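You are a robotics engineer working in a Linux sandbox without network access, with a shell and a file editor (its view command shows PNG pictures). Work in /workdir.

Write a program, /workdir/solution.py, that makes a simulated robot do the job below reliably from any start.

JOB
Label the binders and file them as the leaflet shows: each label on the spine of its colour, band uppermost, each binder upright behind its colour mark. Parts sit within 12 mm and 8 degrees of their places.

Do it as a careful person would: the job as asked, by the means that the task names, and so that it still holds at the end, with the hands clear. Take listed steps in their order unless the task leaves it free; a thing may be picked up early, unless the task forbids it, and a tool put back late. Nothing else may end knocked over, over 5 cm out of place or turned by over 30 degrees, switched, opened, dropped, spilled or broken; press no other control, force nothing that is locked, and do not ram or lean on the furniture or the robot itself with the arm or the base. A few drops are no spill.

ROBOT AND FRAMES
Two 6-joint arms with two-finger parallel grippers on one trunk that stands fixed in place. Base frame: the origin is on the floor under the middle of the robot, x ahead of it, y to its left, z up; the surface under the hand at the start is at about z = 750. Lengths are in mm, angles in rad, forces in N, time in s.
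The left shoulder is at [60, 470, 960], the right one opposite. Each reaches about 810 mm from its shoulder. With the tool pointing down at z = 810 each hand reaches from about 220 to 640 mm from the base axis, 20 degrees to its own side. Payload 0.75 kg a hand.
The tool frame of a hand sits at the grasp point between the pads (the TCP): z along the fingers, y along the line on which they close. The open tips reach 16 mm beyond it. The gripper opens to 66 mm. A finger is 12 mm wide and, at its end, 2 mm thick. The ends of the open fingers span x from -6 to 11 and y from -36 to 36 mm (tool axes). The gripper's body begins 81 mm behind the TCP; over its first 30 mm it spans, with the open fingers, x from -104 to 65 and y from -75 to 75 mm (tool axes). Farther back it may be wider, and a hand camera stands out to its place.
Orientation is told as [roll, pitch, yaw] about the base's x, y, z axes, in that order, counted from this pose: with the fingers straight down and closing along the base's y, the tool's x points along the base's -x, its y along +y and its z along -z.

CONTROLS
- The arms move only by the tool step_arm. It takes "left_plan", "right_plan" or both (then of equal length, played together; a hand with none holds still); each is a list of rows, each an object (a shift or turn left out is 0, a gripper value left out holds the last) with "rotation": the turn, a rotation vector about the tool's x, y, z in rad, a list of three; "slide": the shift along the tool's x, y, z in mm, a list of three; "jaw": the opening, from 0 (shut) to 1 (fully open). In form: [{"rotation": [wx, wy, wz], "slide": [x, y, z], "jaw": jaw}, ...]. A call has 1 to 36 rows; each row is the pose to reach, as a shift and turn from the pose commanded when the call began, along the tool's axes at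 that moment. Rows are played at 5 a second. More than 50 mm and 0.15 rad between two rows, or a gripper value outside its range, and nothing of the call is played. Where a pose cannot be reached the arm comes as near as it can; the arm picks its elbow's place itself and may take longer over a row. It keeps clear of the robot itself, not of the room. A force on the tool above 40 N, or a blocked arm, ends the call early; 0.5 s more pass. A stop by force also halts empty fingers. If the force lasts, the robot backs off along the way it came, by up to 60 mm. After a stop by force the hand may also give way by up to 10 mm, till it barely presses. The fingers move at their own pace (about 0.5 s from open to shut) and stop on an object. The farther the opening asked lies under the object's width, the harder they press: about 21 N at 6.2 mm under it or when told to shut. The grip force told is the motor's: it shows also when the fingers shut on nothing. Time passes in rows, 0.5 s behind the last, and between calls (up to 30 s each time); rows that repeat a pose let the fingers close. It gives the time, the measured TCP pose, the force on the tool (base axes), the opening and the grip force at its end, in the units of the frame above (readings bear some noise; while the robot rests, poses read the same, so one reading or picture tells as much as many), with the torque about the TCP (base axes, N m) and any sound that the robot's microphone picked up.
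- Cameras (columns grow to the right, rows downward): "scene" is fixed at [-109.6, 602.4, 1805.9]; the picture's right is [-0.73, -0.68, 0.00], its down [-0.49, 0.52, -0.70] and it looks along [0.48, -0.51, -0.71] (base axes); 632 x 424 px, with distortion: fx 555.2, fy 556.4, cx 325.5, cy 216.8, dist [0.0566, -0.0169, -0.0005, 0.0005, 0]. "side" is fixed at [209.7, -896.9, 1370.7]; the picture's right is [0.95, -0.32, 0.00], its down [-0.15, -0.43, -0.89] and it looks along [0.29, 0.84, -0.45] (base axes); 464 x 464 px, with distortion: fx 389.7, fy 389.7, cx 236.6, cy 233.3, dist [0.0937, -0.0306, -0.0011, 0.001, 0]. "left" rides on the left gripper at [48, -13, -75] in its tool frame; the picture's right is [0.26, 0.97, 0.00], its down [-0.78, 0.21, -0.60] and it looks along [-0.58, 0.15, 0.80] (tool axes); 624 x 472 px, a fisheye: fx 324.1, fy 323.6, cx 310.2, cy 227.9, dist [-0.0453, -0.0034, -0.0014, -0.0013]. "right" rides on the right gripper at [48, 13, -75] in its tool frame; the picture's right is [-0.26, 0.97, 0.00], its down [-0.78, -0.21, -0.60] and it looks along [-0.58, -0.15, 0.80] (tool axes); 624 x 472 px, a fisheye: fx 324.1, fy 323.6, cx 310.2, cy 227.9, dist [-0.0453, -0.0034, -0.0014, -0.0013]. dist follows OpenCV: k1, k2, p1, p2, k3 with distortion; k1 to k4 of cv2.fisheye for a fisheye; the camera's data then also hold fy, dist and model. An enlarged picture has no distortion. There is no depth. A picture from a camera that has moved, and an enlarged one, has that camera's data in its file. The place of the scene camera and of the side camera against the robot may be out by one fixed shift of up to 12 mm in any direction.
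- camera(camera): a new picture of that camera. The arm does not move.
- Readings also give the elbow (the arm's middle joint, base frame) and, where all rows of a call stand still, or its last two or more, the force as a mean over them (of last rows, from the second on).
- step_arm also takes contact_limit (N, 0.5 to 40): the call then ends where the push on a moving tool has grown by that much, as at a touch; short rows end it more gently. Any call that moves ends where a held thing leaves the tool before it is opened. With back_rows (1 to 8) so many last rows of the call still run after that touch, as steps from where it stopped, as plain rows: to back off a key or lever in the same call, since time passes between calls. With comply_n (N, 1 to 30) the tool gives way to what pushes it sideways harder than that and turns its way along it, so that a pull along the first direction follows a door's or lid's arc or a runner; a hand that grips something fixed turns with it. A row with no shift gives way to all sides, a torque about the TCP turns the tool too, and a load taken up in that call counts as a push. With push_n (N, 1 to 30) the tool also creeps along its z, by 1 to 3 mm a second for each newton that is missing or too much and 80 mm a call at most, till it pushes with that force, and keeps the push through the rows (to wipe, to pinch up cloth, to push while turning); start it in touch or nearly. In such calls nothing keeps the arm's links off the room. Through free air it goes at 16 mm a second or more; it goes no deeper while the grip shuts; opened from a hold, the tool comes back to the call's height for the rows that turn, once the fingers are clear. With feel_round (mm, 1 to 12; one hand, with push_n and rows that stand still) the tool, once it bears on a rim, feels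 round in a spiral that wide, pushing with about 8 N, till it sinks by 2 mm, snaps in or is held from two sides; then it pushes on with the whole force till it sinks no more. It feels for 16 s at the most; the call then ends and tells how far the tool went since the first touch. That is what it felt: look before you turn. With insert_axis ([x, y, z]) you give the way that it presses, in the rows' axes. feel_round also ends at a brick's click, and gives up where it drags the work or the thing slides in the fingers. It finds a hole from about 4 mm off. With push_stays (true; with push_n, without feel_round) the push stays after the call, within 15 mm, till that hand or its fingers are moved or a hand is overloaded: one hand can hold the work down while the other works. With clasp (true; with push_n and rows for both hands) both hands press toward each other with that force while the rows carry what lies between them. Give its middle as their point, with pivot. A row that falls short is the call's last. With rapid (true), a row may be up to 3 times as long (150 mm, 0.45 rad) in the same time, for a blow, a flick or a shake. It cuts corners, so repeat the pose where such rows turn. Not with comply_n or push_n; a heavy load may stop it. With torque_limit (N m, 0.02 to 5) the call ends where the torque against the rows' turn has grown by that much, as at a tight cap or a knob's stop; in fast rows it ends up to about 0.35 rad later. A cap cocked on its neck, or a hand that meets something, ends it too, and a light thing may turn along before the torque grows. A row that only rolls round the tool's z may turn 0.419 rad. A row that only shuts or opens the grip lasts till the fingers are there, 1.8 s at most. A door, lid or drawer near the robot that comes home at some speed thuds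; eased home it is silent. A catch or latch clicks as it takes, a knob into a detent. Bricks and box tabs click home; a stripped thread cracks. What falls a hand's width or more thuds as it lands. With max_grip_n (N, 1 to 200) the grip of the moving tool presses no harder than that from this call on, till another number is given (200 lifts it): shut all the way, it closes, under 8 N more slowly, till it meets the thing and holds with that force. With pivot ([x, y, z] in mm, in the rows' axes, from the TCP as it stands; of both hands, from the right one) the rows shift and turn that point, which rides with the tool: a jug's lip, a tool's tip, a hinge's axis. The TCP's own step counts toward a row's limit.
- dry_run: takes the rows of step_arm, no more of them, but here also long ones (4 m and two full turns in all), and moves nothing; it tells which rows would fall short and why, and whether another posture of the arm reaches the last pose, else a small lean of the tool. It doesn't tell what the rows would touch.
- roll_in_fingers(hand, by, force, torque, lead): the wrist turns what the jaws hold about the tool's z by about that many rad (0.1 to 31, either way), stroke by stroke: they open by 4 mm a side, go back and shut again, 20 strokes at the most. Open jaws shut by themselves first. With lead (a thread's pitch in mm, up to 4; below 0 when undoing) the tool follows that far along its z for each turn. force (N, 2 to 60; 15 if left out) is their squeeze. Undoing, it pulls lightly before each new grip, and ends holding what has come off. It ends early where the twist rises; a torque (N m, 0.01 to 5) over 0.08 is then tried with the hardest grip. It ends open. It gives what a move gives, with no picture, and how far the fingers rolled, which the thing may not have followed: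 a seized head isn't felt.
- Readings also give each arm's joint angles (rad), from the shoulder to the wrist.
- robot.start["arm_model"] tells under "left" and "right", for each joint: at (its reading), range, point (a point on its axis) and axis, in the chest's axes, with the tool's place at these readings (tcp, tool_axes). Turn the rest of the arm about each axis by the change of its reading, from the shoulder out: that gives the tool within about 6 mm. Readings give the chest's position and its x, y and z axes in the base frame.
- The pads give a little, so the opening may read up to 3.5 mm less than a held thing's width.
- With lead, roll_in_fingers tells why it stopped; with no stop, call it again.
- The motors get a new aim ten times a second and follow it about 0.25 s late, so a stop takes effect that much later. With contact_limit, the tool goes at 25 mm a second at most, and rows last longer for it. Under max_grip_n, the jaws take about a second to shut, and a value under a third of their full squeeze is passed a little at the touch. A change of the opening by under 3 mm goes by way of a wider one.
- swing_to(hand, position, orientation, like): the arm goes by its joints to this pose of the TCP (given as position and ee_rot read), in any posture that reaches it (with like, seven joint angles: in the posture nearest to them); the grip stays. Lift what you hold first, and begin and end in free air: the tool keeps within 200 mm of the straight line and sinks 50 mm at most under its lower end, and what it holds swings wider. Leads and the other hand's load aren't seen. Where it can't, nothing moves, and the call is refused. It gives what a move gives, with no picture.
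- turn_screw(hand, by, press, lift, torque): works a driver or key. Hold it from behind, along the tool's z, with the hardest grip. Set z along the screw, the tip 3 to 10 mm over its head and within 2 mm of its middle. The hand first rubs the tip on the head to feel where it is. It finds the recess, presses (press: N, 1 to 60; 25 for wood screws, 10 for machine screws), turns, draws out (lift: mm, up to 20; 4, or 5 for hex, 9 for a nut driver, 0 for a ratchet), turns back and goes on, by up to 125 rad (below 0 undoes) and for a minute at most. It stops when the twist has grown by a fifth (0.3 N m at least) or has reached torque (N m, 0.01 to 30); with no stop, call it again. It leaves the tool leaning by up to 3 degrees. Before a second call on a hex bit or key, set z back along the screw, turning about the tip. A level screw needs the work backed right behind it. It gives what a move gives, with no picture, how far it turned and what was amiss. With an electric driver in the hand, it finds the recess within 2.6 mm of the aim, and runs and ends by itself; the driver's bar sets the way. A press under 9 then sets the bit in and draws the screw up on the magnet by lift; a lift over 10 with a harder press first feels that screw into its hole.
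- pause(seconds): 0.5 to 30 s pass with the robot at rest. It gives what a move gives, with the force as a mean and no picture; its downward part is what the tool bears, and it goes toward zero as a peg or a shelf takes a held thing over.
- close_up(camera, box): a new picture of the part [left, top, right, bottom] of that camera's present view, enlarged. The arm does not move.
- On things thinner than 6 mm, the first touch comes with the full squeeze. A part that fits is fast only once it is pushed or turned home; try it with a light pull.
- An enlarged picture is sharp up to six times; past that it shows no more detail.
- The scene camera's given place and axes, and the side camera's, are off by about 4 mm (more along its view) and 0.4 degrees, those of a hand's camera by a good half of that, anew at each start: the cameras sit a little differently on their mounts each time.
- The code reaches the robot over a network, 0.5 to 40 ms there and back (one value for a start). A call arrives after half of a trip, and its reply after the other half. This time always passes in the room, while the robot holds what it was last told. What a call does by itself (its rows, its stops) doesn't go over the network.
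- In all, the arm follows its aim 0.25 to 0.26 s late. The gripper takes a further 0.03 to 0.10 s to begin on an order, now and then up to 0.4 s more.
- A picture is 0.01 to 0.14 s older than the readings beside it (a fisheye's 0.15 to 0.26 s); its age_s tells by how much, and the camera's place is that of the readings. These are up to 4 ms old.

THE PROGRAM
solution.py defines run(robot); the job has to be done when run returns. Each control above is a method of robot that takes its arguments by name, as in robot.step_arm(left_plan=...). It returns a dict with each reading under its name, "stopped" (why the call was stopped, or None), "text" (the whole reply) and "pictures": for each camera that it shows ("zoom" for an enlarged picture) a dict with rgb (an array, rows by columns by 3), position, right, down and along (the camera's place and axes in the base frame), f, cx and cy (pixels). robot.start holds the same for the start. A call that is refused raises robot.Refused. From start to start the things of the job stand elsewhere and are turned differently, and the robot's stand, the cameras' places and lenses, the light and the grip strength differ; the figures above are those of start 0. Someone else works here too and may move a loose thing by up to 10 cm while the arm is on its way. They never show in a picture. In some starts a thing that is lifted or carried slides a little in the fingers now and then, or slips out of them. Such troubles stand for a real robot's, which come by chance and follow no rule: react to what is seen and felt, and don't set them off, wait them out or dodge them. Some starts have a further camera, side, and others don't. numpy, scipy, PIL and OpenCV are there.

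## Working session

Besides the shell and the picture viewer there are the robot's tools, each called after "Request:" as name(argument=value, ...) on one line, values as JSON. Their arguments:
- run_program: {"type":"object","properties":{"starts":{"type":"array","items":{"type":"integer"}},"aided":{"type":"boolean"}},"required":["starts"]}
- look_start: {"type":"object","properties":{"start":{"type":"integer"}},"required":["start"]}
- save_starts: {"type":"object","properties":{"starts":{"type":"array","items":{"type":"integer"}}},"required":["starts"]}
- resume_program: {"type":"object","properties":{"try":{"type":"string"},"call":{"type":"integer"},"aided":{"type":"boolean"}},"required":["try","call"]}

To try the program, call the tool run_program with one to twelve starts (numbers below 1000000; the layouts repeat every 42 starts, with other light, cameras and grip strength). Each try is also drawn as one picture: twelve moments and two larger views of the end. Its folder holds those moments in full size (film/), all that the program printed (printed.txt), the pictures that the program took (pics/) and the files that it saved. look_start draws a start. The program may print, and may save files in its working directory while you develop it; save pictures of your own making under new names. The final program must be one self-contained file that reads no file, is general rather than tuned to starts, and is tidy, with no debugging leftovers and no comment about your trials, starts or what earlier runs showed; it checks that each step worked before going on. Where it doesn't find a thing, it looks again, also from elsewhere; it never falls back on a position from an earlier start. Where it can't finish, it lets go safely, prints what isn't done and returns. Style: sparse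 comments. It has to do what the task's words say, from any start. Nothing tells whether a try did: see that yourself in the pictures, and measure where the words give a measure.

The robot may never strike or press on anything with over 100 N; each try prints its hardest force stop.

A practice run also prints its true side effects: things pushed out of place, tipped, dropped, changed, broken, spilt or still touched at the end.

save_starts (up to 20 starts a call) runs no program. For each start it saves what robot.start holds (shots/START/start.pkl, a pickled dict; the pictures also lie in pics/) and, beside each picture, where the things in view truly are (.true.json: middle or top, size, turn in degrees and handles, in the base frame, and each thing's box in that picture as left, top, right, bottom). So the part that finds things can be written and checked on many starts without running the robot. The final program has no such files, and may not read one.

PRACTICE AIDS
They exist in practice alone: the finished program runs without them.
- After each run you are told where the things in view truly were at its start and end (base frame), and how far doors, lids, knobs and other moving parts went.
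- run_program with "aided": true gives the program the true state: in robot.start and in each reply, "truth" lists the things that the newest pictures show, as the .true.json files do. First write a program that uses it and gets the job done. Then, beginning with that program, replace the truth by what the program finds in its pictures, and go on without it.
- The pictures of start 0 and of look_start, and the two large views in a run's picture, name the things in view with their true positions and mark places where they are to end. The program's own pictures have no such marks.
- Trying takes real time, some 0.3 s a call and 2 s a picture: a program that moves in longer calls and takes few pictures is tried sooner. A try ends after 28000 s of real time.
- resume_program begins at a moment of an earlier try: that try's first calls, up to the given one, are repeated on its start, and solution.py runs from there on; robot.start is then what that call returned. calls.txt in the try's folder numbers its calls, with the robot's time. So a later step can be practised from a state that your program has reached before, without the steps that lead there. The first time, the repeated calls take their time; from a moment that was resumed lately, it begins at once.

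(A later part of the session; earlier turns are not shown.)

```bash
cd /workdir; grep -B12 -A10 -m1 '!!!!!' runs/026_start2/dbg.txt | cut -c1-190; for s in 3 5 20; do echo "=== $s"; grep -B14 -A14 -m1 '!!!!! some' runs/026_start$s/dbg.txt | cut -c1-190; done; grep -h -B3 '!!!!! the fingers missed' runs/026_start7/dbg.txt | cut -c1-190
```

```text
binder purple 4 111 0.99 0 55 0 | err [0.3 0.7] 0.6 #204
label purple 56 1.0 [ 0.3 -0.3] -0.1  #204
pressed r 283.8 [ 245.6 -184.   935.2] e [1.9 1.5 1.9] 1.4 F [-0.2 -3.  21.9] o 0.0 16.6   
pressed r 289.1 [ 248.3 -161.1  934.9] e [2.8 2.5 1.6] 1.2 F [-0.3 -1.9 20. ] o 0.0 16.9   
pressed r 294.7 [ 247.2 -207.   935.2] e [5.3 0.4 1.9] 1.4 F [ 0.5 -3.4 25. ] o 0.0 16.8   
binder purple 4 111 0.99 0 55 0 | err [0.4 0.8] 0.3 #224
label purple 56 1.0 [ 0.3 -0.3] -0.1  #224
   true ('purple spine label', [243.0, -182.0, 918.0], 175.0, 0) ('purple binder', [247.0, -143.0, 834.0], 175.0, 90) 
stand 0.7879775615818412 [ 310. -208.  972.] 60.0 
binder purple 4 68 0.58 0 33 0 | err [-0.1 -1.9] 0.2 #227
binder purple 10 68 0.58 0 33 0 | err [-0. -3.] 0.1 #227
binder purple 21 43 0.33 5 3 0 | err [ -10.1 -127.9] -0.2 #227
!!!!! the purple binder is not where it was step>stand_upright>grip_binder call 227 
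   at l 252.4 [ 329.4  429.  1172.5]  F [ 4.5 -1.1  5.2] o 43.6 0.0   
   at r 303.1 [ 222.3 -286.6  918.5]  F [1.2 0.8 3.7] o 40.4 0.1   
binder purple 21 8 0.08 1 7 0 | err [316.6 311.6] 91.0 #230
binder purple 21 13 0.12 3 10 0 | err [307.4 494.5] 83.1 #233
binder purple 21 16 0.1 8 8 0 | err [293.8 720.3] 84.7 #236
binder purple 21 24 0.15 0 18 0 | err [284.2 603.3] 89.4 #239
!!!!! the purple binder is not to be seen step>find_binder call 239 
   at l 314.8 [ 300.4  303.1 1131.3]  F [ 4.7 -3.1  4.3] o 65.7 0.1   
   at r 303.1 [ 222.3 -286.6  918.5]  F [1.2 0.8 3.7] o 40.4 0.1   
binder purple 21 20 0.12 9 12 0 | err [305.6 580.2] 88.7 #242
=== 3
   true ('purple spine label', [378.0, -205.0, 901.0], 50.0, 90) ('purple binder', [314.0, -151.0, 861.0], 50.0, 0) 
filing 1 -37.10018867790191 -60.0 [(-14, 209), (-14, 127), (-14, 52)] 
upright purple 4 136 1.0 0 [ 309.9 -150.7]  #249
  home 1.7 0.9 
at binder r 331.0 [ 280.5 -126.8  953.1] e [-1.   0.   0.6] 0.4 F [ 1.1  9.1 -2. ] o 40.0 0.1   
  look past 256 15 468 [-160.4   88.8  112.5] [ 17.9 -17.8  -3.5  10.5  17.    5. ] 
held top 84 0.94 [ 0.4  0.2 -0.3] [ 0.  -0.1 -0.2] #258 
holder 4 285 0.59 0 | err [-2.5 -0.1] -0.3 #258
held top 85 0.96 [0.3 0.3 0.1] [ 0.  -0.  -0.1] #261 
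holder glimpse 15 0.88 0 | err [-2.4  0.1] -0.3 #261
  home 1.4 0.5 
   true ('purple binder', [620.0, -419.0, 1076.0], 38.0, 0) ('binder holder', [567.0, -439.0, 845.0], 38.0, 0) 
entering r 351.6 [ 584.4 -372.  1007. ] e [ 0.4  1.5 -0.2] 0.2 F [ 5.3  3.7 -4.9] o 21.5 32.8   
held back r 354.6 [ 586.3 -373.9  980. ] e [ 0.5  1.9 21.9] 2.4 F [-3.4  2.6 13. ] o 21.5 32.6   
!!!!! something is in the way of the right hand step>file>creep call 277 
   at l 260.2 [ 330.5  431.  1168.2]  F [ 5.5 -0.8  5.2] o 50.5 0.0   
   at r 356.1 [ 584.3 -373.8 1005. ]  F [ 0.  -0.7 -6. ] o 21.5 33.4   
down r 368.7 [ 409.5 -233.2  951.6] e [ 0.1  0.6 -1.6] 0.4 F [-3.3  5.2  3. ] o 21.5 33.5   
upright purple 4 79 0.27 2 [ 430.3 -264. ]  #288
upright purple 10 108 0.37 3 [ 427.4 -269.7]  #288
upright purple 21 80 0.29 1 [ 395.6 -256.5]  #288
upright purple 4 84 0.26 1 [ 431.9 -261.5]  #291
upright purple 10 135 0.41 1 [ 422.8 -286.4]  #291
upright purple 21 131 0.4 0 [ 419.9 -284.1]  #291
upright purple 4 82 0.28 1 [ 432.7 -262.5]  #294
upright purple 10 87 0.3 1 [ 436.8 -261. ]  #294
upright purple 21 65 0.22 0 [ 411.6 -280.2]  #294
filing 1 -37.10018867790191 -60.0 [(-14, 209), (-14, 127), (-14, 52)] 
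upright purple 4 13 0.09 1 [ 431.3 -264.4]  #297
=== 5
held top 85 0.87 [ 0.  -0.9 -0.1] [ 0.  0. -0.] #735 
holder 4 47 0.63 0 | err [9.  6.6] 0.7 #735
holder 10 46 0.61 0 | err [9.4 6.4] 0.5 #735
holder 21 52 0.6 0 | err [-12.2  26.9] -15.7 #735
  look past 225 0 78 [-120.3  -54.3   76.4] [ -3.9  -5.9 -15.3  -1.1  38.1  -1.1] 
held top 77 0.73 [10.2 -0.7 -0.2] [0.  0.5 0.1] #738 
holder 4 45 0.58 0 | err [9.  6.7] 0.6 #738
holder 10 73 0.81 1 | err [-2.4 -0.2] -0.4 #738
held top 81 0.77 [-0.1 -0.8  0.2] [ 0.  -0.4 -0. ] #741 
holder glimpse 0 0.0 0 | err [-2.4 -0.2] -0.4 #741
  home 1.2 0.8 
   true ('orange binder', [656.0, -369.0, 1076.0], 100.0, 1) ('binder holder', [652.0, -462.0, 845.0], 101.0, 0) 
entering r 919.3 [ 610.5 -375.2 1016.8] e [ 0.2  0.3 -1.7] 0.4 F [11.5  1.5 -0.7] o 21.4 30.4   
held back r 922.2 [ 617.5 -372.9  991.8] e [ 4.3  2.  22.3] 3.2 F [-2.2 -0.4 10.4] o 21.6 30.7   
!!!!! something is in the way of the right hand step>file>creep call 756 
   at l 791.2 [ 331.   429.6 1169.8]  F [ 4.7 -0.9  4. ] o 44.5 0.0   
   at r 924.0 [ 609.8 -375.7 1014. ]  F [-0.6 -0.4 -7.1] o 21.4 31.0   
down r 930.6 [ 403.2 -409.6  969.6] e [3.3 1.  5. ] 1.6 F [-5.1  0.4  9.6] o 21.4 31.1   
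upright orange 4 3 0.01 0 [ 419.1 -406.5]  #767
upright orange 10 3 0.01 0 [ 418.9 -405.6]  #767
upright orange 21 58 0.48 7 [ 322.  -484.9]  #767
upright orange 4 11 0.04 3 [ 422.1 -407.7]  #770
upright orange 10 10 0.03 1 [ 428.9 -409.1]  #770
upright orange 21 69 0.31 1 [ 324.6 -457.5]  #770
upright orange 4 7 0.02 2 [ 417.9 -408.2]  #773
upright orange 10 8 0.03 1 [ 414.1 -412.7]  #773
upright orange 21 43 0.17 0 [ 341.7 -570.3]  #773
filing 0.8913606561857091 -49.44570600599758 -30.0 [(-14, 209), (-14, 127), (-14, 52)] 
upright orange 4 7 0.05 0 [ 418.8 -407.1]  #776
=== 20
   true ('blue spine label', [307.0, -324.0, 898.0], -50.0, 90) ('blue binder', [370.0, -269.0, 861.0], -50.0, 0) 
filing 1.0 -3.700000000000003 0.0 [(-98, 92), (-80, 48)] 
upright blue 4 124 1.0 0 [ 370.6 -263.1]  #241
  home 5.9 0.7 
at binder r 302.2 [ 375.2 -260.3  965. ] e [1.7 0.4 1.7] 0.1 F [0.8 1.3 3.6] o 40.0 0.1   
  look past 739 96 342 [-80.   71.2 -59.2] [ 12.1  -6.   19.4   4.4 -10.5 -32.9] 
held top 90 0.98 [-1.5  0.6  0.4] [-0.  -0.1 -0.1] #251 
holder 4 308 0.91 0 | err [0.3 1. ] -0.3 #251
held top 97 0.96 [10.2  0.6  0.5] [ 0.  -0.6 -0. ] #254 
holder glimpse 69 0.73 0 | err [0.3 1. ] -0.3 #254
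  home 11.4 0.6 
   true ('blue binder', [449.0, -352.0, 958.0], -97.0, 0) ('binder holder', [536.0, -417.0, 845.0], -98.0, 0) 
entering r 321.8 [ 543.5 -359.5 1016.6] e [-0.2  1.5 -0.7] 0.2 F [12.2  4.4  1.1] o 21.4 33.0   
held back r 323.5 [ 546.1 -361.2 1001.7] e [ 2.4 -0.2 10.4] 1.3 F [12.8  2.9  9. ] o 21.4 33.2   
!!!!! something is in the way of the right hand step>file>creep call 268 
   at l 216.5 [ 333.1  428.1 1168.6]  F [ 5.7 -1.3  6. ] o 44.3 0.0   
   at r 324.4 [ 543.  -361.6 1018.4]  F [-12.6  -4.1  -6.8] o 21.4 32.7   
down r 337.7 [ 509.  -256.8  966.1] e [ 1.  -0.1  2.8] 0.8 F [ 5.2  3.9 10.5] o 21.4 33.3   
upright blue 4 179 0.62 1 [ 506.2 -257.6]  #279
   true ('blue spine label', [416.0, -249.0, 898.0], -97.0, 90) ('blue binder', [500.0, -259.0, 861.0], -97.0, 0) 
filing 1.0 -3.700000000000003 0.0 [(-98, 92), (-80, 48)] 
stand 1.0 [ 370. -208.  972.] 0.0 
upright blue 4 94 0.93 2 [ 503.9 -256.3]  #282
  home 7.4 0.4 
at binder r 353.3 [ 447.7 -249.9  960.5] e [-0.9 -1.5  1.1] 0.2 F [-0.1  0.4  2.7] o 40.0 0.0   
down r 361.7 [ 314.2 -206.7  961.1] e [0.5 1.3 0.7] 0.6 F [0.3 1.2 5. ] o 21.4 32.8   
upright blue 4 222 0.67 0 [ 370.8 -207.7]  #298
   true ('blue spine label', [284.0, -212.0, 898.0], -89.0, 90) ('blue binder', [368.0, -210.0, 861.0], -89.0, 0) 
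filing 1.0 -3.700000000000003 0.0 [(-98, 92), (-80, 48)] 
  home 10.4 1.0 
at label r 226.5 [505.9 -64.6 821.4] e [-0.4  0.5  0.5] 0.1 F [-4.6 -5.9  1.8] o 29.5 0.1   
missed r 227.2 [506.1 -64.3 821.1]  F [ 2.5  3.5 -0.4] o 20.6 0.0   
!!!!! the fingers missed the purple label step>take_label>shut call 179 
--
  home 6.4 1.7 
at label r 661.1 [ 474.6 -128.8  822.2] e [0.1 0.7 0.6] 0.2 F [-0.9 -0.2  1.9] o 29.5 0.0   
missed r 661.8 [ 473.8 -129.   822.2]  F [-0.7  0.5 -0.6] o 20.8 0.0   
!!!!! the fingers missed the blue label step>take_label>shut call 531 
```

```bash
cd /workdir; ls; wc -l src/*; cat mk.sh exp1.py; cat src/10_base.py src/20_arm.py
```

```text
dev.py
exp1.py
fit_err.py
fit_finger.py
fit_servo.py
last.sh
mk.sh
montage.py
pics
plan_dev.py
runs
shots
solution.py
src
src_v25
start0
survey.py
t_kin.py
t_plan.py
t_vis.py
v
  157 src/10_base.py
  223 src/20_arm.py
  190 src/30_vision.py
  151 src/40_things.py
  222 src/50_plan.py
  295 src/60_scene.py
  127 src/70_job.py
  289 src/80_steps.py
   43 src/90_dbg.py
  121 src/kin0.py
   73 src/vis0.py
 1891 total
cd /workdir; cat src/[1-8]0_*.py src/90_dbg.py ${1:-exp1.py} > solution.py; python3 -c "import solution" && wc -l solution.py
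def run(robot):
    S=Job(Spy(robot))
    try:
        S.work(); print('filed',len(S.filed))
    except Exception as e:
        import traceback; DBG(traceback.format_exc()); print('FAILED',repr(e),[f.name for f in traceback.extract_tb(e.__traceback__)][1:])
        robot.pause(seconds=2)
    finally: dump()
"""Labels six binders and files them in the holder, behind their colour marks."""
from itertools import islice

import cv2
import numpy as np
from scipy.optimize import linear_sum_assignment
from scipy.sparse.csgraph import dijkstra
from scipy.spatial.transform import Rotation

inv, norm = np.linalg.inv, np.linalg.norm
X, Y, Z = np.eye(3)
TABLE = 750.0


class Trouble(Exception):
    """A step did not work out."""


class NoWay(Trouble):
    pass


class Lost(Trouble):
    def __init__(self, name):
        super().__init__(f'the {name + " binder" * (name in LEAFLET_MARKS)} is not where it was')
        self.name = name


class Slip(Trouble):
    def __init__(self, colour, thing, place):
        super().__init__(f'the {colour} {thing} slipped out of the fingers')
        self.colour, self.thing, self.place = colour, thing, place


# ---------------------------------------------------------------- geometry

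def pose(R=None, p=(0, 0, 0)):
    T = np.eye(4)
    if R is not None:
        T[:3, :3] = R
    T[:3, 3] = p
    return T


def rot(axis, angle):
    angle = np.asarray(angle, float)
    i, j = (axis + 1) % 3, (axis + 2) % 3
    R = np.zeros(angle.shape + (3, 3))
    R[..., axis, axis] = 1
    R[..., i, i] = R[..., j, j] = np.cos(angle)
    R[..., j, i] = np.sin(angle)
    R[..., i, j] = -np.sin(angle)
    return R


def rotvec(T):
    return Rotation.from_matrix(T[..., :3, :3]).as_rotvec()


def shift(x=0, y=0, z=0):
    return pose(p=(x, y, z))


def flat(x, y, z, yaw):
    return pose(rot(2, yaw), (x, y, z))


def yaw_of(T):
    return np.arctan2(T[1, 0], T[0, 0])


def wrap(angle):
    return (angle + np.pi) % (2 * np.pi) - np.pi


def apply(T, points):
    moved = np.asarray(points, float) @ np.swapaxes(T[..., :3, :3], -1, -2)
    return moved + (T[:3, 3] if T.ndim == 2 else T[..., None, :3, 3])


def apart(A, B):
    return norm(A[:3, 3] - B[:3, 3]), norm(rotvec(inv(A) @ B))


def line_of_poses(A, B, step=15, turn=0.06):
    far, angle = apart(A, B)
    n = int(max(1, np.ceil(far / step), np.ceil(angle / turn)))
    spin = rotvec(inv(A) @ B)
    return [pose(A[:3, :3] @ Rotation.from_rotvec(spin * t).as_matrix(), A[:3, 3] + t * (B[:3, 3] - A[:3, 3]))
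            for t in np.arange(1, n + 1) / n]


DOWN = np.diag([-1.0, 1.0, -1.0])


def grasp(point, lean=0.0, flip=False):
    """Tool pose pointing down at a point, closing along y, its wrist leaning toward -x."""
    return pose(rot(1, -lean) @ rot(2, np.pi * flip) @ DOWN, point)


# -------------------------------------------------------------- kinematics

SHOULDER = {'left': np.array([60.0, 470, 960]), 'right': np.array([60.0, -470, 960])}
UPPER_ARM, FOREARM, HAND = np.array([59.5, 0, 300]), 300.0, 199.7
LOWEST = np.array([-1.9, -1.815, 0.2, -3.054, 0.15, -3.054])
HIGHEST = np.array([1.9, 1.2217, 3.1067, 3.054, 2.199, 3.054])


def chain(side, q):
    q = np.asarray(q, float)
    base = rot(2, q[..., 0])
    upper = base @ rot(1, q[..., 1])
    fore = base @ rot(1, q[..., 1] + q[..., 2])
    elbow = SHOULDER[side] + upper @ UPPER_ARM
    wrist = elbow + FOREARM * fore[..., 2]
    T = np.zeros(q.shape[:-1] + (4, 4))
    T[..., :3, :3] = fore @ rot(2, q[..., 3]) @ rot(1, q[..., 4]) @ rot(2, q[..., 5])
    T[..., :3, 3] = wrist + HAND * T[..., :3, 2]
    T[..., 3, 3] = 1
    return elbow, wrist, T


def fk(side, q):
    return chain(side, q)[2]


def ik(side, T):
    """Joint angles with the wrist bent forward; out of reach, the elbow comes out below its range."""
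    T = np.asarray(T, float)
    w = T[..., :3, 3] - HAND * T[..., :3, 2] - SHOULDER[side]
    length, offset = norm(UPPER_ARM), np.arctan2(UPPER_ARM[0], UPPER_ARM[2])
    c = ((w * w).sum(-1) - length ** 2 - FOREARM ** 2) / (2 * length * FOREARM)
    bend = np.arccos(np.clip(c, -1, 1)) - np.maximum(c - 1, 0)
    pan = np.arctan2(w[..., 1], w[..., 0])
    lift = (np.arctan2(np.hypot(w[..., 0], w[..., 1]), w[..., 2]) - offset
            - np.arctan2(FOREARM * np.sin(bend), length + FOREARM * np.cos(bend)))
    M = np.swapaxes(rot(2, pan) @ rot(1, lift + bend + offset), -1, -2) @ T[..., :3, :3]
    return np.stack([pan, lift, bend + offset, np.arctan2(M[..., 1, 2], M[..., 0, 2]),
                     np.arccos(np.clip(M[..., 2, 2], -1, 1)), np.arctan2(M[..., 2, 1], -M[..., 2, 0])], -1)


def slack(q):
    """How far the joints stay from the ends of their ranges."""
    return np.minimum(q - LOWEST - [0, 0, 0.1, 0, 0, 0], HIGHEST - q).min(-1)


def sag(q):
    """How far each joint gives under the upper arm, the forearm and the hand."""
    base = rot(2, q[0])
    fore = base @ rot(1, q[1] + q[2])
    rolled = fore @ rot(2, q[3])
    tool = rolled @ rot(1, q[4]) @ rot(2, q[5])
    axes = np.array([Z, base[:, 1], base[:, 1], fore[:, 2], rolled[:, 1], tool[:, 2]])
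    links = np.array([base @ rot(1, q[1]) @ UPPER_ARM / 306, fore[:, 2], tool[:, 2], tool[:, 0]])
    return (SAG * (axes @ np.cross(links, -Z).T)).sum(1)


# --------------------------------------------------------------------- arms

SAG = np.array([[0, 0, 0, 0], [21, 9, 4, 0], [0, 10.5, 3, 0], [0, 0, 9, 0], [0, 0, 6, -1.5], [0, 0, 0, -1.5]]) / 1000
FRICTION = np.array([4.3, 9.5, 7.5, 2.8, 2.0, 4.5]) / 1000
# The hand's error against the readings: an offset of each joint, and a shift of the TCP.
DRIFT = np.array([0.002, 0.002, 0.003, 0.005, 0.006, 0.005, 1.8, 1.8, 1.6])


def first_doubt():
    """The joints' offsets are large, but leave the TCP near its reading while the tool points down."""
    q = ik('left', grasp(SHOULDER['left'] + (430, 0, -60)))
    levers = (fk('left', q + 1e-4 * np.eye(6)) - fk('left', q))[:, :3, 3] / 1e-4
    doubt = np.diag(np.r_[np.zeros(6), 4, 4, 4, np.ones(6)])
    doubt[:6, :6] = inv(np.diag(np.array([0.022, 0.015, 0.02, 0.06, 0.025, 0.045]) ** -2) + levers @ levers.T / 3.5 ** 2)
    return doubt


class Arm:
    """One soft arm: q are the motors' angles, poses are the hand's true ones as far as they are known."""

    def __init__(self, robot, side):
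        self.robot, self.side = robot, side
        self.error, self.doubt = np.zeros(9), first_doubt()
        self.bias = np.zeros(6)
        self.mount = MOUNT[side]
        self.load = self.label = self.colour = None
        self.take(robot.start)
        self.aim = fk(side, self.q - sag(self.q))

    def take(self, reply):
        name = self.side
        R = Rotation.from_euler('xyz', reply[name + '_ee_rot']).as_matrix() @ DOWN
        self.q = ik(name, pose(R, reply[name + '_position']))
        self.opening = reply[name + '_opening']
        self.force = np.array(reply.get(name + '_mean force', reply[name + '_wrist_force']))
        self.reply = reply

    def fk(self, q, more=0):
        error = self.error + more
        return shift(*error[6:]) @ fk(self.side, q + error[:6])

    def ik(self, T):
        return ik(self.side, shift(*-self.error[6:]) @ T) - self.error[:6]

    @property
    def pose(self):
        return self.fk(self.q)

    @property
    def camera(self):
        return self.pose @ self.mount

    @property
    def widest(self):
        return None if self.colour else 66

    def anchor(self):
        """Makes the commanded pose known; for free air only."""
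        angles = Rotation.from_matrix(self.aim[:3, :3] @ DOWN).as_euler('xyz')
        try:
            self.take(self.robot.swing_to(hand=self.side, position=self.aim[:3, 3].tolist(),
                                          orientation=angles.tolist()))
            self.bias[:] = 0
        except self.robot.Refused:
            pass

    def send(self, aims, jaw=None, **options):
        """Plays commanded poses."""
        for first in range(0, len(aims), 36):
            rows = []
            for T in aims[first:first + 36]:
                D = inv(self.aim) @ T
                rows.append({'rotation': rotvec(D).tolist(), 'slide': D[:3, 3].tolist()})
                if jaw is not None:
                    rows[-1]['jaw'] = jaw / 66
            self.take(self.robot.step_arm(**{self.side + '_plan': rows}, **options))
            stopped = self.reply['stopped']
            self.aim = fk(self.side, self.q) if stopped else T
            self.check_hold()
            if stopped:
                raise Trouble(f'the {self.side} arm was stopped')

    def check_hold(self):
        if self.colour and (self.opening < 12 or 'left the tool' in (self.reply['stopped'] or '')):
            thing, held = ('label', self.label) if self.load is None else ('binder', self.load)
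            slip = Slip(self.colour, thing, self.pose @ held)
            self.load = self.label = self.colour = None
            raise slip

    def follow(self, path, step=40, turn=0.13, jaw=None, **options):
        """Goes through the given joint angles, allowing for sag and friction."""
        orders, last, pull = [ik(self.side, self.aim)], self.q, 0
        for q in path:
            pull = np.tanh((q - last) / 0.002 + pull)
            orders.append(np.clip(q - sag(q) - self.bias + FRICTION * pull, LOWEST + 0.02, HIGHEST - 0.02))
            last = q
        change = min(1, 0.05 + np.abs(last - self.q).max())
        fade = np.r_[np.ones(6), np.full(3, 1 - 0.25 * change), np.ones(6)]
        self.error = self.error * fade[:9]
        self.doubt = self.doubt * np.outer(fade, fade) + np.diag(np.r_[DRIFT ** 2, np.zeros(6)]) * change
        self.send(self.rows(np.array(orders), step, turn), jaw, **options)

    def rows(self, orders, step, turn):
        fine = np.vstack([orders[:1]] + [np.linspace(a, b, int(np.abs(b - a).max() / 0.004) + 2)[1:]
                                         for a, b in zip(orders, orders[1:])])
        T = fk(self.side, fine)
        along = np.cumsum(np.maximum.reduce([norm(np.diff(T[:, :3, 3], axis=0), axis=1) / step,
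                                             norm(rotvec(inv(T[:-1]) @ T[1:]), axis=1) / turn,
                                             np.abs(np.diff(fine, axis=0)).max(1) / 0.2]))
        marks = np.linspace(0, along[-1], int(along[-1]) + 2)[1:]
        return list(T[1 + np.minimum(np.searchsorted(along, marks), len(along) - 1)])

    def slide(self, *poses, **options):
        """Moves the tool in straight lines."""
        way = [self.pose]
        for T in poses:
            way += line_of_poses(way[-1], T)
        path = self.ik(way[1:])
        if slack(path).min() < -0.08 or np.abs(np.diff(np.vstack([self.q, path]), axis=0)).max() > 0.8:
            raise Trouble(f'the {self.side} arm does not reach there')
        self.follow(path, **options)

    def creep(self, *poses, stage=24, lag=8):
        """Moves in short stages, and returns to where it began when something holds the hand back."""
        way = [self.pose]
        for T in poses:
            for goal in line_of_poses(way[-1], T, stage, 0.2):
                self.slide(goal, step=12)
                if apart(self.pose, goal)[0] > lag:
                    show(self, 'held back', goal)
                    self.slide(*way[::-1], step=15)
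                    raise Trouble(f'something is in the way of the {self.side} hand')
                way.append(goal)

    def settle(self, goal, within=1.0, tries=3, **options):
        """Moves to a pose nearby and works off what is left."""
        for _ in range(tries):
            far, angle = apart(self.pose, goal)
            if far < within and angle < within * 0.012:
                break
            self.slide(goal, **options)
            self.bias += 0.6 * np.clip(self.q - self.ik(goal), -0.02, 0.02)

    def jaw(self, opening, rows=1, **options):
        """Moves the fingers while the motors just hold the arm where it is."""
        self.send([fk(self.side, self.q - sag(self.q) - self.bias / 2)] * rows, opening, **options)
        return self.opening

    def release(self, *openings):
        self.load = self.label = self.colour = None
        for opening in openings:
            self.jaw(opening, 2)

    def picture(self):
        self.take(self.robot.pause(seconds=0.5))
        self.check_hold()
        return View(self.robot.camera(camera=self.side)['pictures'][self.side])

    def view(self, top=False):
        view = self.picture()
        view.cover_fingers(self.mount, self.opening)
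        if self.label is not None:
            self.see_held_label(view)
        elif top and self.load is not None:
            self.see_held_top(view)
        return self.cover_held(view)

    def blank_view(self, opening):
        """What the hand and its load would leave free of a picture."""
        view = View(self.robot.start['pictures'][self.side])
        view.cover_fingers(self.mount, opening)
        return self.cover_held(view)

    def cover_held(self, view):
        for held, corners in ((self.load, BINDER_CORNERS), (self.label, LABEL_CORNERS)):
            if held is not None:
                view.cover(apply(inv(self.mount) @ held, corners))
        return view

    def see_held_label(self, view):
        fits = [(view.fit(field_edges(self.colour, 2), lambda x: inv(self.mount) @ self.label @ guess @ nudged(x),
                          np.diag(np.square([4, 1.5, 4, 0.04, 0.15, 0.05])), (24, 12, 6, 3)), guess)
                for guess in (np.eye(4), shift(z=-5), shift(7), shift(-7), pose(rot(1, 0.2)), pose(rot(1, -0.2)))]
        fit, guess = max(fits, key=lambda pair: pair[0].count * pair[0].share + 4 * (pair is fits[0]))
        change = guess @ nudged(fit.x)
        DBG('held label', fit.count, round(fit.share, 2), change[:3, 3], np.degrees(rotvec(change)), f'#{view.n}')
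        if fit.count >= 25 and fit.share > 0.6:
            self.label = self.label @ change

    def see_held_top(self, view):
        top = inv(self.mount) @ self.load @ TOP_EDGE
        edges = top_edges(self.colour, inv(top)[:3, 3], True)
        fits = [(view.fit(edges, lambda x: top @ guess @ nudged(x), np.diag(np.square([3, 1, 4, 0.003, 0.04, 0.006])), (12, 6, 3)), guess)
                for guess in (np.eye(4), shift(z=-9), shift(9), shift(-9), pose(rot(1, 0.1)), pose(rot(1, -0.1)))]
        fit, guess = max(fits, key=lambda pair: pair[0].count + 4 * (pair is fits[0]))
        change = guess @ nudged(fit.x)
        DBG('held top', fit.count, round(fit.share, 2), change[:3, 3], np.degrees(rotvec(change)), f'#{view.n}')
        if fit.count >= 30 and fit.share > 0.6:
            self.load = self.load @ TOP_EDGE @ shift(change[0, 3], 0, change[2, 3]) @ pose(rot(1, rotvec(change)[1])) @ UPRIGHT

    def locate(self, view, guesses, model, freedom=None, reaches=(14, 8, 4, 3)):
        """Fits a thing's place and the arm's error to a picture; with no freedom given, it is the thing seen last."""
        spread, best = self.doubt + np.diag(np.r_[np.zeros(9), 0.3, 0.3, np.zeros(4)]), None
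        if freedom is not None:
            spread[:9, 9:], spread[9:] = 0, np.c_[np.zeros((6, 9)), np.diag(np.square(freedom))]
        for T in guesses:
            eye = self.camera[:3, 3]
            seen, boxes = model(T, apply(inv(T), eye))
            seen = seen[~hidden(eye, apply(T, seen[:, :3]), boxes)]
            if len(seen) < 12:
                continue
            fit = view.fit(seen, lambda x: inv(self.fk(self.q, x[:9]) @ self.mount) @ T @ nudged(x[9:]), spread, reaches)
            fit.place, fit.edges = T @ nudged(fit.x[9:]), seen
            fit.strain = fit.x[:9] @ inv(self.doubt[:9, :9]) @ fit.x[:9]
            fit.merit = fit.count * fit.share - fit.strain / 2 - 0.4 * min(20, apart(T, guesses[0])[0])
            if best is None or fit.merit > best.merit:
                best = fit
        return best

    def believe(self, fit):
        self.error, self.doubt = self.error + fit.x[:9], fit.spread + np.diag(np.r_[DRIFT ** 2, np.zeros(6)]) * 0.02
        return fit.place
```

```bash
cd /workdir; cat src/30_vision.py src/40_things.py
```

```text
# ------------------------------------------------------------------- vision

MOUNT = {'left': pose(Rotation.from_rotvec(np.radians([-31.14, -23.97, 72.44])).as_matrix(), (47.7, -12.65, -75.5)),
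         'right': pose(Rotation.from_rotvec(np.radians([-25.67, -33.35, 100.81])).as_matrix(), (47.7, 12.65, -75.5))}
TINTS = {'red': (40, 40, 24), 'orange': (54, 45, 57), 'yellow': (70, 55, 98), 'green': (48, 33, 153),
         'blue': (40, 46, 285), 'purple': (37, 44, 304), 'liner': (82, 38, 106)}
LAB = {name: np.array([light, chroma * np.cos(np.radians(hue)), chroma * np.sin(np.radians(hue))])
       for name, (light, chroma, hue) in TINTS.items()}
LAB['white'] = np.array([88.0, 0, 0])
BRIGHTER = X
FINGER = np.array([(8.2, 0, 15.3), (-0.7, 0, 15.3), (-27.4, 8.5, -45), (8.2, 5.6, 15.3), (16.6, 21.7, -25)])


def sample(image, pixels):
    shape, n = pixels.shape[:-1], pixels.size // 2
    padded = np.zeros((-(-n // 1000) * 1000, 2), 'f4')
    padded[:n] = pixels.reshape(-1, 2)
    values = cv2.remap(image, padded.reshape(-1, 1000, 2), None, cv2.INTER_LINEAR)
    return values.reshape(len(padded), -1)[:n].reshape(shape + image.shape[2:])


def edge(a, b, outward, change, step=4.0, facing=(0, 0, 0)):
    """Samples of a line: place, direction, outward side, colour change outward, side it is seen from."""
    a, b = np.array(a, float), np.array(b, float)
    n = max(1, round(norm(b - a) / step))
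    places = a + (np.arange(n)[:, None] + 0.5) / n * (b - a)
    return np.c_[places, np.tile(np.r_[(b - a) / norm(b - a), outward, change / norm(change), facing], (n, 1))]


def moved(T, edges):
    out = edges.copy()
    out[:, :3] = apply(T, edges[:, :3])
    for k in (3, 6, 12):
        out[:, k:k + 3] = edges[:, k:k + 3] @ T[:3, :3].T
    return out


def patch(xs, ys, zs, kind, weight):
    """Points at which a kind of colour is expected or, with a negative weight, not expected."""
    points = np.stack(np.meshgrid(xs, ys, zs), -1).reshape(-1, 3).astype(float)
    return points, kind, weight


def box(T, low, high):
    low, high = np.array(low, float), np.array(high, float)
    return T @ shift(*(low + high) / 2), (high - low) / 2


def hidden(eye, points, boxes):
    out = np.zeros(len(points), bool)
    for T, half in boxes:
        start = apply(inv(T), eye)
        way = apply(inv(T), points) - start + 1e-9
        a, b = (-half - start) / way, (half - start) / way
        out |= np.maximum(np.minimum(a, b).max(1), 0) < np.minimum(np.maximum(a, b).min(1), 1)
    return out


class View:
    """A picture of a hand camera; points are given in the camera's frame."""

    def __init__(self, picture):
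        self.lens = picture
        self.lab = cv2.GaussianBlur(cv2.cvtColor(picture['rgb'].astype('f4') / 255, cv2.COLOR_RGB2Lab), (0, 0), 0.7)
        self.clear = np.zeros(self.lab.shape[:2], 'u1')
        cv2.circle(self.clear, (int(picture['cx']), int(picture['cy'])), 305, 1, -1)
        self.clear[:4] = self.clear[-4:] = self.clear[:, :4] = self.clear[:, -4:] = 0

    def project(self, points):
        x, y, z = np.moveaxis(points, -1, 0)
        r = np.hypot(x, y) + 1e-9
        angle, k = np.minimum(np.arctan2(r, z), 1.4), self.lens['dist']
        a2 = angle * angle
        scale = angle * (1 + a2 * (k[0] + a2 * (k[1] + a2 * (k[2] + a2 * k[3])))) / r
        return np.stack([self.lens['f'] * x * scale + self.lens['cx'], self.lens['fy'] * y * scale + self.lens['cy']], -1)

    def cover(self, corners):
        """Leaves out what lies behind a convex body."""
        i, j = np.triu_indices(len(corners), 1)
        pixels = self.project(np.linspace(corners[i], corners[j], 9).reshape(-1, 3))
        hull = cv2.convexHull(pixels.round().astype('i4'))
        cv2.fillConvexPoly(self.clear, hull, 0)
        cv2.polylines(self.clear, [hull], True, 0, 9)

    def cover_fingers(self, mount, opening):
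        for side in (1, -1):
            for part in (np.vstack([FINGER, (17, 4, -25), (-27, 27, -45)]),
                         np.array([(x, y, z) for x, z in ((17, -33), (24, -46), (28, -66), (-26, -45), (-26, -68))
                                   for y in (7, 30)], float)):
                self.cover(apply(inv(mount), (part + (0, opening / 2, 0)) * (1, side, 1)))

    def likeness(self, kind):
        light, a, b = np.moveaxis(self.lab, -1, 0)
        chroma = np.hypot(a, b)
        if kind == 'dark':
            usual = np.percentile(light[self.clear > 0], 75)
            return np.clip((0.68 - light / usual) / 0.2, 0, 1) * np.clip((18 - chroma) / 6, 0, 1)
        off = wrap(np.arctan2(b, a) - np.radians(TINTS[kind][2]))
        width = np.radians({'blue': 13, 'purple': 13, 'green': 28}.get(kind, 20))
        return np.clip((chroma - 11) / 9, 0, 1) * np.exp(-(off / width) ** 4)

    def search(self, camera, patches, guesses, grain, keep=4):
        """The best few of many places (x, y, z, yaw) of a level thing, each refined, by its colours."""
        distance = np.median(norm(guesses[:, :3] - camera[:3, 3], axis=1))
        signs = {kind: ((2 * self.likeness(kind) - 1) * self.clear).astype('f4') for _, kind, _ in patches}
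        random = np.random.default_rng(0)

        def score(places, blur):
            maps = {k: cv2.GaussianBlur(m, (0, 0), max(0.6, blur * self.lens['f'] / distance)) for k, m in signs.items()}
            T = np.tile(np.eye(4, dtype='f4'), (len(places), 1, 1))
            T[:, :3, :3], T[:, :3, 3] = rot(2, places[:, 3]), places[:, :3]
            T = inv(camera).astype('f4') @ T
            return sum(weight * sample(maps[kind], self.project(apply(T, points).astype('f4'))).mean(1)
                       for points, kind, weight in patches)

        scores, best = np.concatenate([score(part, grain / 3) for part in np.array_split(guesses, len(guesses) // 8000 + 1)]), []
        for _ in range(keep):
            best.append(guesses[np.argmax(scores)])
            near = norm(guesses[:, :2] - best[-1][:2], axis=1) < 2.1 * grain
            scores[near & (np.abs(wrap(guesses[:, 3] - best[-1][3])) < 0.5)] = -9
        best = np.array(best)
        for spread in grain * 0.6 ** np.arange(1, 6):
            tries = best[:, None] + random.normal(size=(keep, 150, 4)) * spread * [1, 1, 0.6, 0.01]
            tries[:, 0] = best
            scores = score(tries.reshape(-1, 4), spread / 3).reshape(keep, -1)
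            best = tries[np.arange(keep), scores.argmax(1)]
        return best[np.argsort(-scores.max(1))]

    def shows(self, T, edges):
        points = apply(T, edges[:, :3])
        return (sample(self.clear, self.project(points)) > 0) & (((edges[:, 12:] @ T[:3, :3].T) * points).sum(1) <= 0)

    def trace(self, T, edges, reach):
        """Where each edge sample shows: pixels, normals, which are in view and which were found."""
        points = apply(T, edges[:, :3])
        pixels = self.project(points)
        along, outward = (self.project(points + 0.2 * edges[:, k:k + 3] @ T[:3, :3].T) - pixels for k in (3, 6))
        normals = along[:, ::-1] * (-1, 1) / (norm(along, axis=1)[:, None] + 1e-9)
        normals *= np.sign((normals * outward).sum(1))[:, None]
        steps = np.arange(-reach - 1.5, reach + 1.6, 0.5)
        lines = pixels[:, None] + steps[:, None] * normals[:, None]
        colours = sample(self.lab, lines)
        change = colours[:, 4:] - colours[:, :-4]
        match = (change * edges[:, None, 9:12]).sum(2)
        match *= np.clip(1.6 * match / (norm(change, axis=2) + 1e-6), 0, 1) * sample(self.clear, lines[:, 2:-2])
        steps = steps[2:-2]
        peak = np.argmax((np.sqrt(np.maximum(match, 0)) * np.exp(-0.5 * (steps / reach) ** 2))[:, 1:-1], 1) + 1
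        before, top, after = (match[np.arange(len(peak)), peak + k] for k in (-1, 0, 1))
        offset = steps[peak] + 0.25 * np.clip((before - after) / np.minimum(before - 2 * top + after, -1e-6), -2, 2)
        shown = self.shows(T, edges)
        return pixels + offset[:, None] * normals, normals, shown, shown & (top > 2.5)

    def fit(self, edges, place, spread, reaches=(14, 8, 4, 3)):
        """Fits the numbers x, of covariance spread about 0, for which place(x) lays the edges on the picture."""
        x, prior = np.zeros(len(spread)), inv(spread)
        nudges = np.diag(np.sqrt(np.diag(spread))) * 1e-3
        for reach in reaches:
            targets, normals, shown, found = self.trace(place(x), edges, reach)

            def misses(values):
                return ((targets - self.project(apply(place(values), edges[:, :3]))) * normals).sum(1)

            for width in (reach / 1.5, reach / 3, reach / 4):
                miss = misses(x)
                slope = np.stack([(miss - misses(x + n)) / n.sum() for n in nudges], 1)
                weights = found / (1 + (miss / width) ** 2) ** 2 / 6
                information = slope.T @ (slope * weights[:, None]) + prior
                x = x + np.linalg.solve(information, slope.T @ (weights * miss) - prior @ x)
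        agree = found & (np.abs(misses(x)) < 1.3)
        return Fit(x, inv(information), shown, agree)


class Fit:
    def __init__(self, x, spread, shown, agree):
        self.x, self.spread, self.shown, self.agree = x, spread, shown, agree
        self.count = int(agree.sum())
        self.share = self.count / max(1, shown.sum())


def nudged(x):
    return pose(Rotation.from_rotvec(x[3:6]).as_matrix(), x[:3])


def finger_edges(opening):
    front, back, root, outer, flank = FINGER + (0, opening / 2, 0)
    return np.vstack([edge(a * mirror, b * mirror, np.multiply(out, mirror), BRIGHTER, step)
                      for mirror in ((1, 1, 1), (1, -1, 1))
                      for a, b, out, step in ((front, back, Z, 0.7), (back, root, -X, 3), (outer, flank, X, 1.5))])


# ------------------------------------------------------------------- things
# Label: x toward its band. Block: x like the labels', origin in the middle of its top.
# Binder: x toward its top, z out of the spine, origin in the middle of the spine.
# Holder: slots side by side along x, marks toward -y, origin on the table.

LEAFLET_MARKS = ('red', 'blue', 'yellow', 'green', 'purple', 'orange')
BLOCK_TOP, SORTER_TOP, STAND_TOP, UPRIGHT_TOP = 810.3, 926.0, 918.0, 972.0
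LABEL_ON_SPINE = 39.3
BINDER_CORNERS = np.array([(x, y, z) for x in (-111, 111) for y in (-12, 12) for z in (-168, 0)], float)
LABEL_CORNERS = np.array([(x, y, 0) for x in (-33, 33) for y in (-9, 9)], float)
TOP_EDGE = pose(rot(1, np.pi / 2), (111, 0, -84))
UPRIGHT = inv(TOP_EDGE)
DIVIDER = np.array([(-92, 38), (-48, 42), (-23, 50), (-6.5, 62), (4, 80), (23, 140), (31, 167), (39, 183),
                    (52, 190), (92, 190)], float)


def outline(x0, x1, y0, y1, change, sides='-x +x -y +y', step=3.0, trim=2):
    lines = {'-x': ((x0, y0 + trim, 0), (x0, y1 - trim, 0), -X), '+x': ((x1, y0 + trim, 0), (x1, y1 - trim, 0), X),
             '-y': ((x0 + trim, y0, 0), (x1 - trim, y0, 0), -Y), '+y': ((x0 + trim, y1, 0), (x1 - trim, y1, 0), Y)}
    return np.vstack([edge(*lines[side], change, step) for side in sides.split()])


def label_place(k):
    return shift(-25.3, (k - 2.5) * 36.3)


def field_edges(colour, step=3.0):
    return outline(-31.8, 15, -7.7, 7.7, LAB[colour] - LAB['white'] - 15 * BRIGHTER, step=step, trim=1.5)


def label_edges(colour):
    return np.vstack([field_edges(colour), outline(15, 33, -9, 9, LAB['liner'] - LAB[colour], '+x -y +y')])


def block_edges(labels):
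    paler = np.array([-0.5, 0.3, -1])
    parts = [outline(-32, 32, -114, 114, paler, '+x -y +y', 5)]
    parts += [edge((-32, y - 6, 0), (-32, y + 6, 0), -X, paler - BRIGHTER, 3) for y in np.arange(-3, 4) * 36.3]
    return np.vstack(parts + [moved(label_place(k), label_edges(colour)) for colour, k in labels.items()])


def block_patches(labels):
    gaps, rows = np.arange(-3, 4) * 36.3, (np.arange(6) - 2.5) * 36.3
    parts = [patch([-22, -5], gaps, 0, 'liner', 1), patch(20, np.arange(-105, 106, 30), 0, 'liner', 1),
             patch([-42, 42], gaps, 0, 'liner', -0.7), patch([-20, 0, 20], [-124, 124], 0, 'liner', -0.4),
             patch(-32.5, gaps, -35, 'dark', 0.4)]
    taken = rows[list(labels.values())] if labels else rows
    return parts + [patch([-26, -16], taken, 0, 'liner', -0.1 * len(taken))]


def spine_marks(colour, labelled):
    parts = [outline(x - 0.6, x + 0.6, -6, 6, LAB[colour] - LAB['white'], '-x +x', 2, 1) for x in (2.3, 76.4)[:2 - 2 * labelled]]
    for angle in np.arange(16) * np.pi / 8:
        T = flat(-71, 0, 0, angle)
        parts.append(moved(T, edge((7, -1, 0), (7, 1, 0), X, LAB[colour] - LAB['white'])))
        parts.append(moved(T, edge((4.8, -1, 0), (4.8, 1, 0), X, BRIGHTER)))
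    return np.vstack(parts)


def binder_edges(colour, eye, depth=168, labelled=False):
    """The outline of the coloured faces that show from the eye, down to a depth behind the spine, and the spine's marks."""
    paler = -LAB[colour] * (0, 1, 1)
    parts = []
    if eye[2] > 0:
        parts += [spine_marks(colour, labelled), outline(-111, 111, -11, 11, paler, '-x +x', 2)]
    for side in (1, -1):
        y, shows = 11 * side, eye[1] * side > 11
        if shows != (eye[2] > 0):
            parts.append(edge((-109, y, 0), (109, y, 0), side * Y + Z * shows, paler))
        if shows and depth > 160:
            parts.append(edge((-109, y, -168), (109, y, -168), -Z, paler, 6))
        for end in (1, -1):
            if eye[0] * end > 111:
                parts.append(edge((111 * end, y, -2), (111 * end, y, 2 - depth), end * X if shows else side * Y, paler))
            elif shows:
                parts.append(edge((111 * end, y, -2), (111 * end, y, 2 - depth), end * X, paler, 6))
    return np.vstack(parts)


def top_edges(colour, eye, rims=False):
    """What shows of a binder's top, from its middle: the pages sunk between the covers, and the rim of the spine."""
    tint = LAB[colour] * (0, 1, 1)
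    parts = [edge((x, -7, -4), (x, 7, -4), np.sign(x) * X, -BRIGHTER, 2) for x in (-74, 76)]
    for side in (1, -1):
        z = 0 if eye[1] * side > 8.8 else -4
        parts.append(edge((-70, 8.8 * side, z), (70, 8.8 * side, z), -side * Y, LAB['white'] - LAB[colour]))
        if rims and eye[1] * side < 11:
            parts.append(edge((-82, 11 * side, 0), (82, 11 * side, 0), side * Y, -tint))
    if eye[0] > -84:
        parts.append(edge((-84, -10, 0), (-84, 10, 0), -X, -tint, 2))
    return np.vstack(parts)


def upright_edges(colour, eye):
    return np.vstack([moved(UPRIGHT, binder_edges(colour, apply(TOP_EDGE, eye), labelled=True)), top_edges(colour, eye)])


def spine_patches(colour):
    return [patch([-102, -90, -55, -40, -25, -10, 90, 102], [-6, 6], 0, colour, 1), patch(-71, 0, 0, colour, -0.4),
            patch(np.arange(-90, 91, 30), [-19, 19], 0, colour, -0.6), patch([-120, 120], [-5, 5], 0, colour, -0.4)]


def upright_patches(colour):
    along = np.arange(-70, 71, 20)
    return [patch(along, 0, [-40, -110, -180], colour, 1), patch(along, 0, [-250, 40], colour, -0.5),
            patch([-105, 105], 0, [-40, -110, -180], colour, -0.5)]


def binder_box(T, grow=0.0):
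    return box(T, np.array([-111, -11, -168]) - grow, np.array([111, 11, 0]) + grow)


def slot_place(k):
    return pose(np.array([Z, -X, -Y]).T, ((k - 2.5) * 37, -84, 117))


def holder_edges():
    parts = []
    for k in range(7):
        for side in (-1, 1):
            x = (k - 3) * 37 + 1.5 * side
            outer = abs(x) > 112
            for (y0, z0), (y1, z1) in zip(DIVIDER, DIVIDER[1:]):
                parts.append(edge((x, y0, z0), (x, y1, z1), side * X, BRIGHTER * (1 if outer else -1),
                                  4 if outer else 8, -side * X * outer))
    for y, z in ((-92, 38), (92, 190)):
        out = np.sign(y) * Y
        parts.append(edge((-110, y, z), (110, y, z), out, BRIGHTER, 4, -out))
        parts.append(edge((-110, y, 0), (110, y, 0), -Z, BRIGHTER, 6, out))
    for side in (-1, 1):
        parts.append(edge((112.5 * side, -90, 0), (112.5 * side, 90, 0), -Z, BRIGHTER, 6, side * X))
    return np.vstack(parts)


def holder_boxes(T):
    return [box(T, (-112.5, y, 0), (112.5, 92, z)) for y, z in ((-92, 48), (-23, 80), (4, 140), (23, 190))]


def holder_cores(T):
    return [box(T, (-110, 42, 2), (110, 90, 180)), box(T, (-110, 20, 2), (110, 90, 115)), box(T, (-110, -90, 2), (110, 90, 33))]


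def holder_patches():
    """Its body is dark; just outside its outline, the part of each side that faces away is not."""
    rim = [(x, y, z) for x in (-105, 105) for y, z in DIVIDER[[0, 1, 3, 5, 8, 9]] * (0.92, 0.93)]
    body = rim + [(x, y, z) for x in (-100, -50, 0, 50, 100) for y, z in ((-84, 30), (84, 180), (84, 8), (0, 60))]
    beyond = [(x * 1.2, y, z) for x, y, z in rim] + [(x, y, z) for x in (-100, -50, 0, 50, 100) for y, z in ((-112, 40), (108, 195))]
    beyond += [(x, y, 0) for x in (-130, 130) for y in (-80, 0, 80)] + [(x, y, 0) for x in (-90, 0, 90) for y in (-110, 110)]
    return [(np.array(body, float), 'dark', 1), (np.array(beyond, float), 'dark', -0.75)]
```

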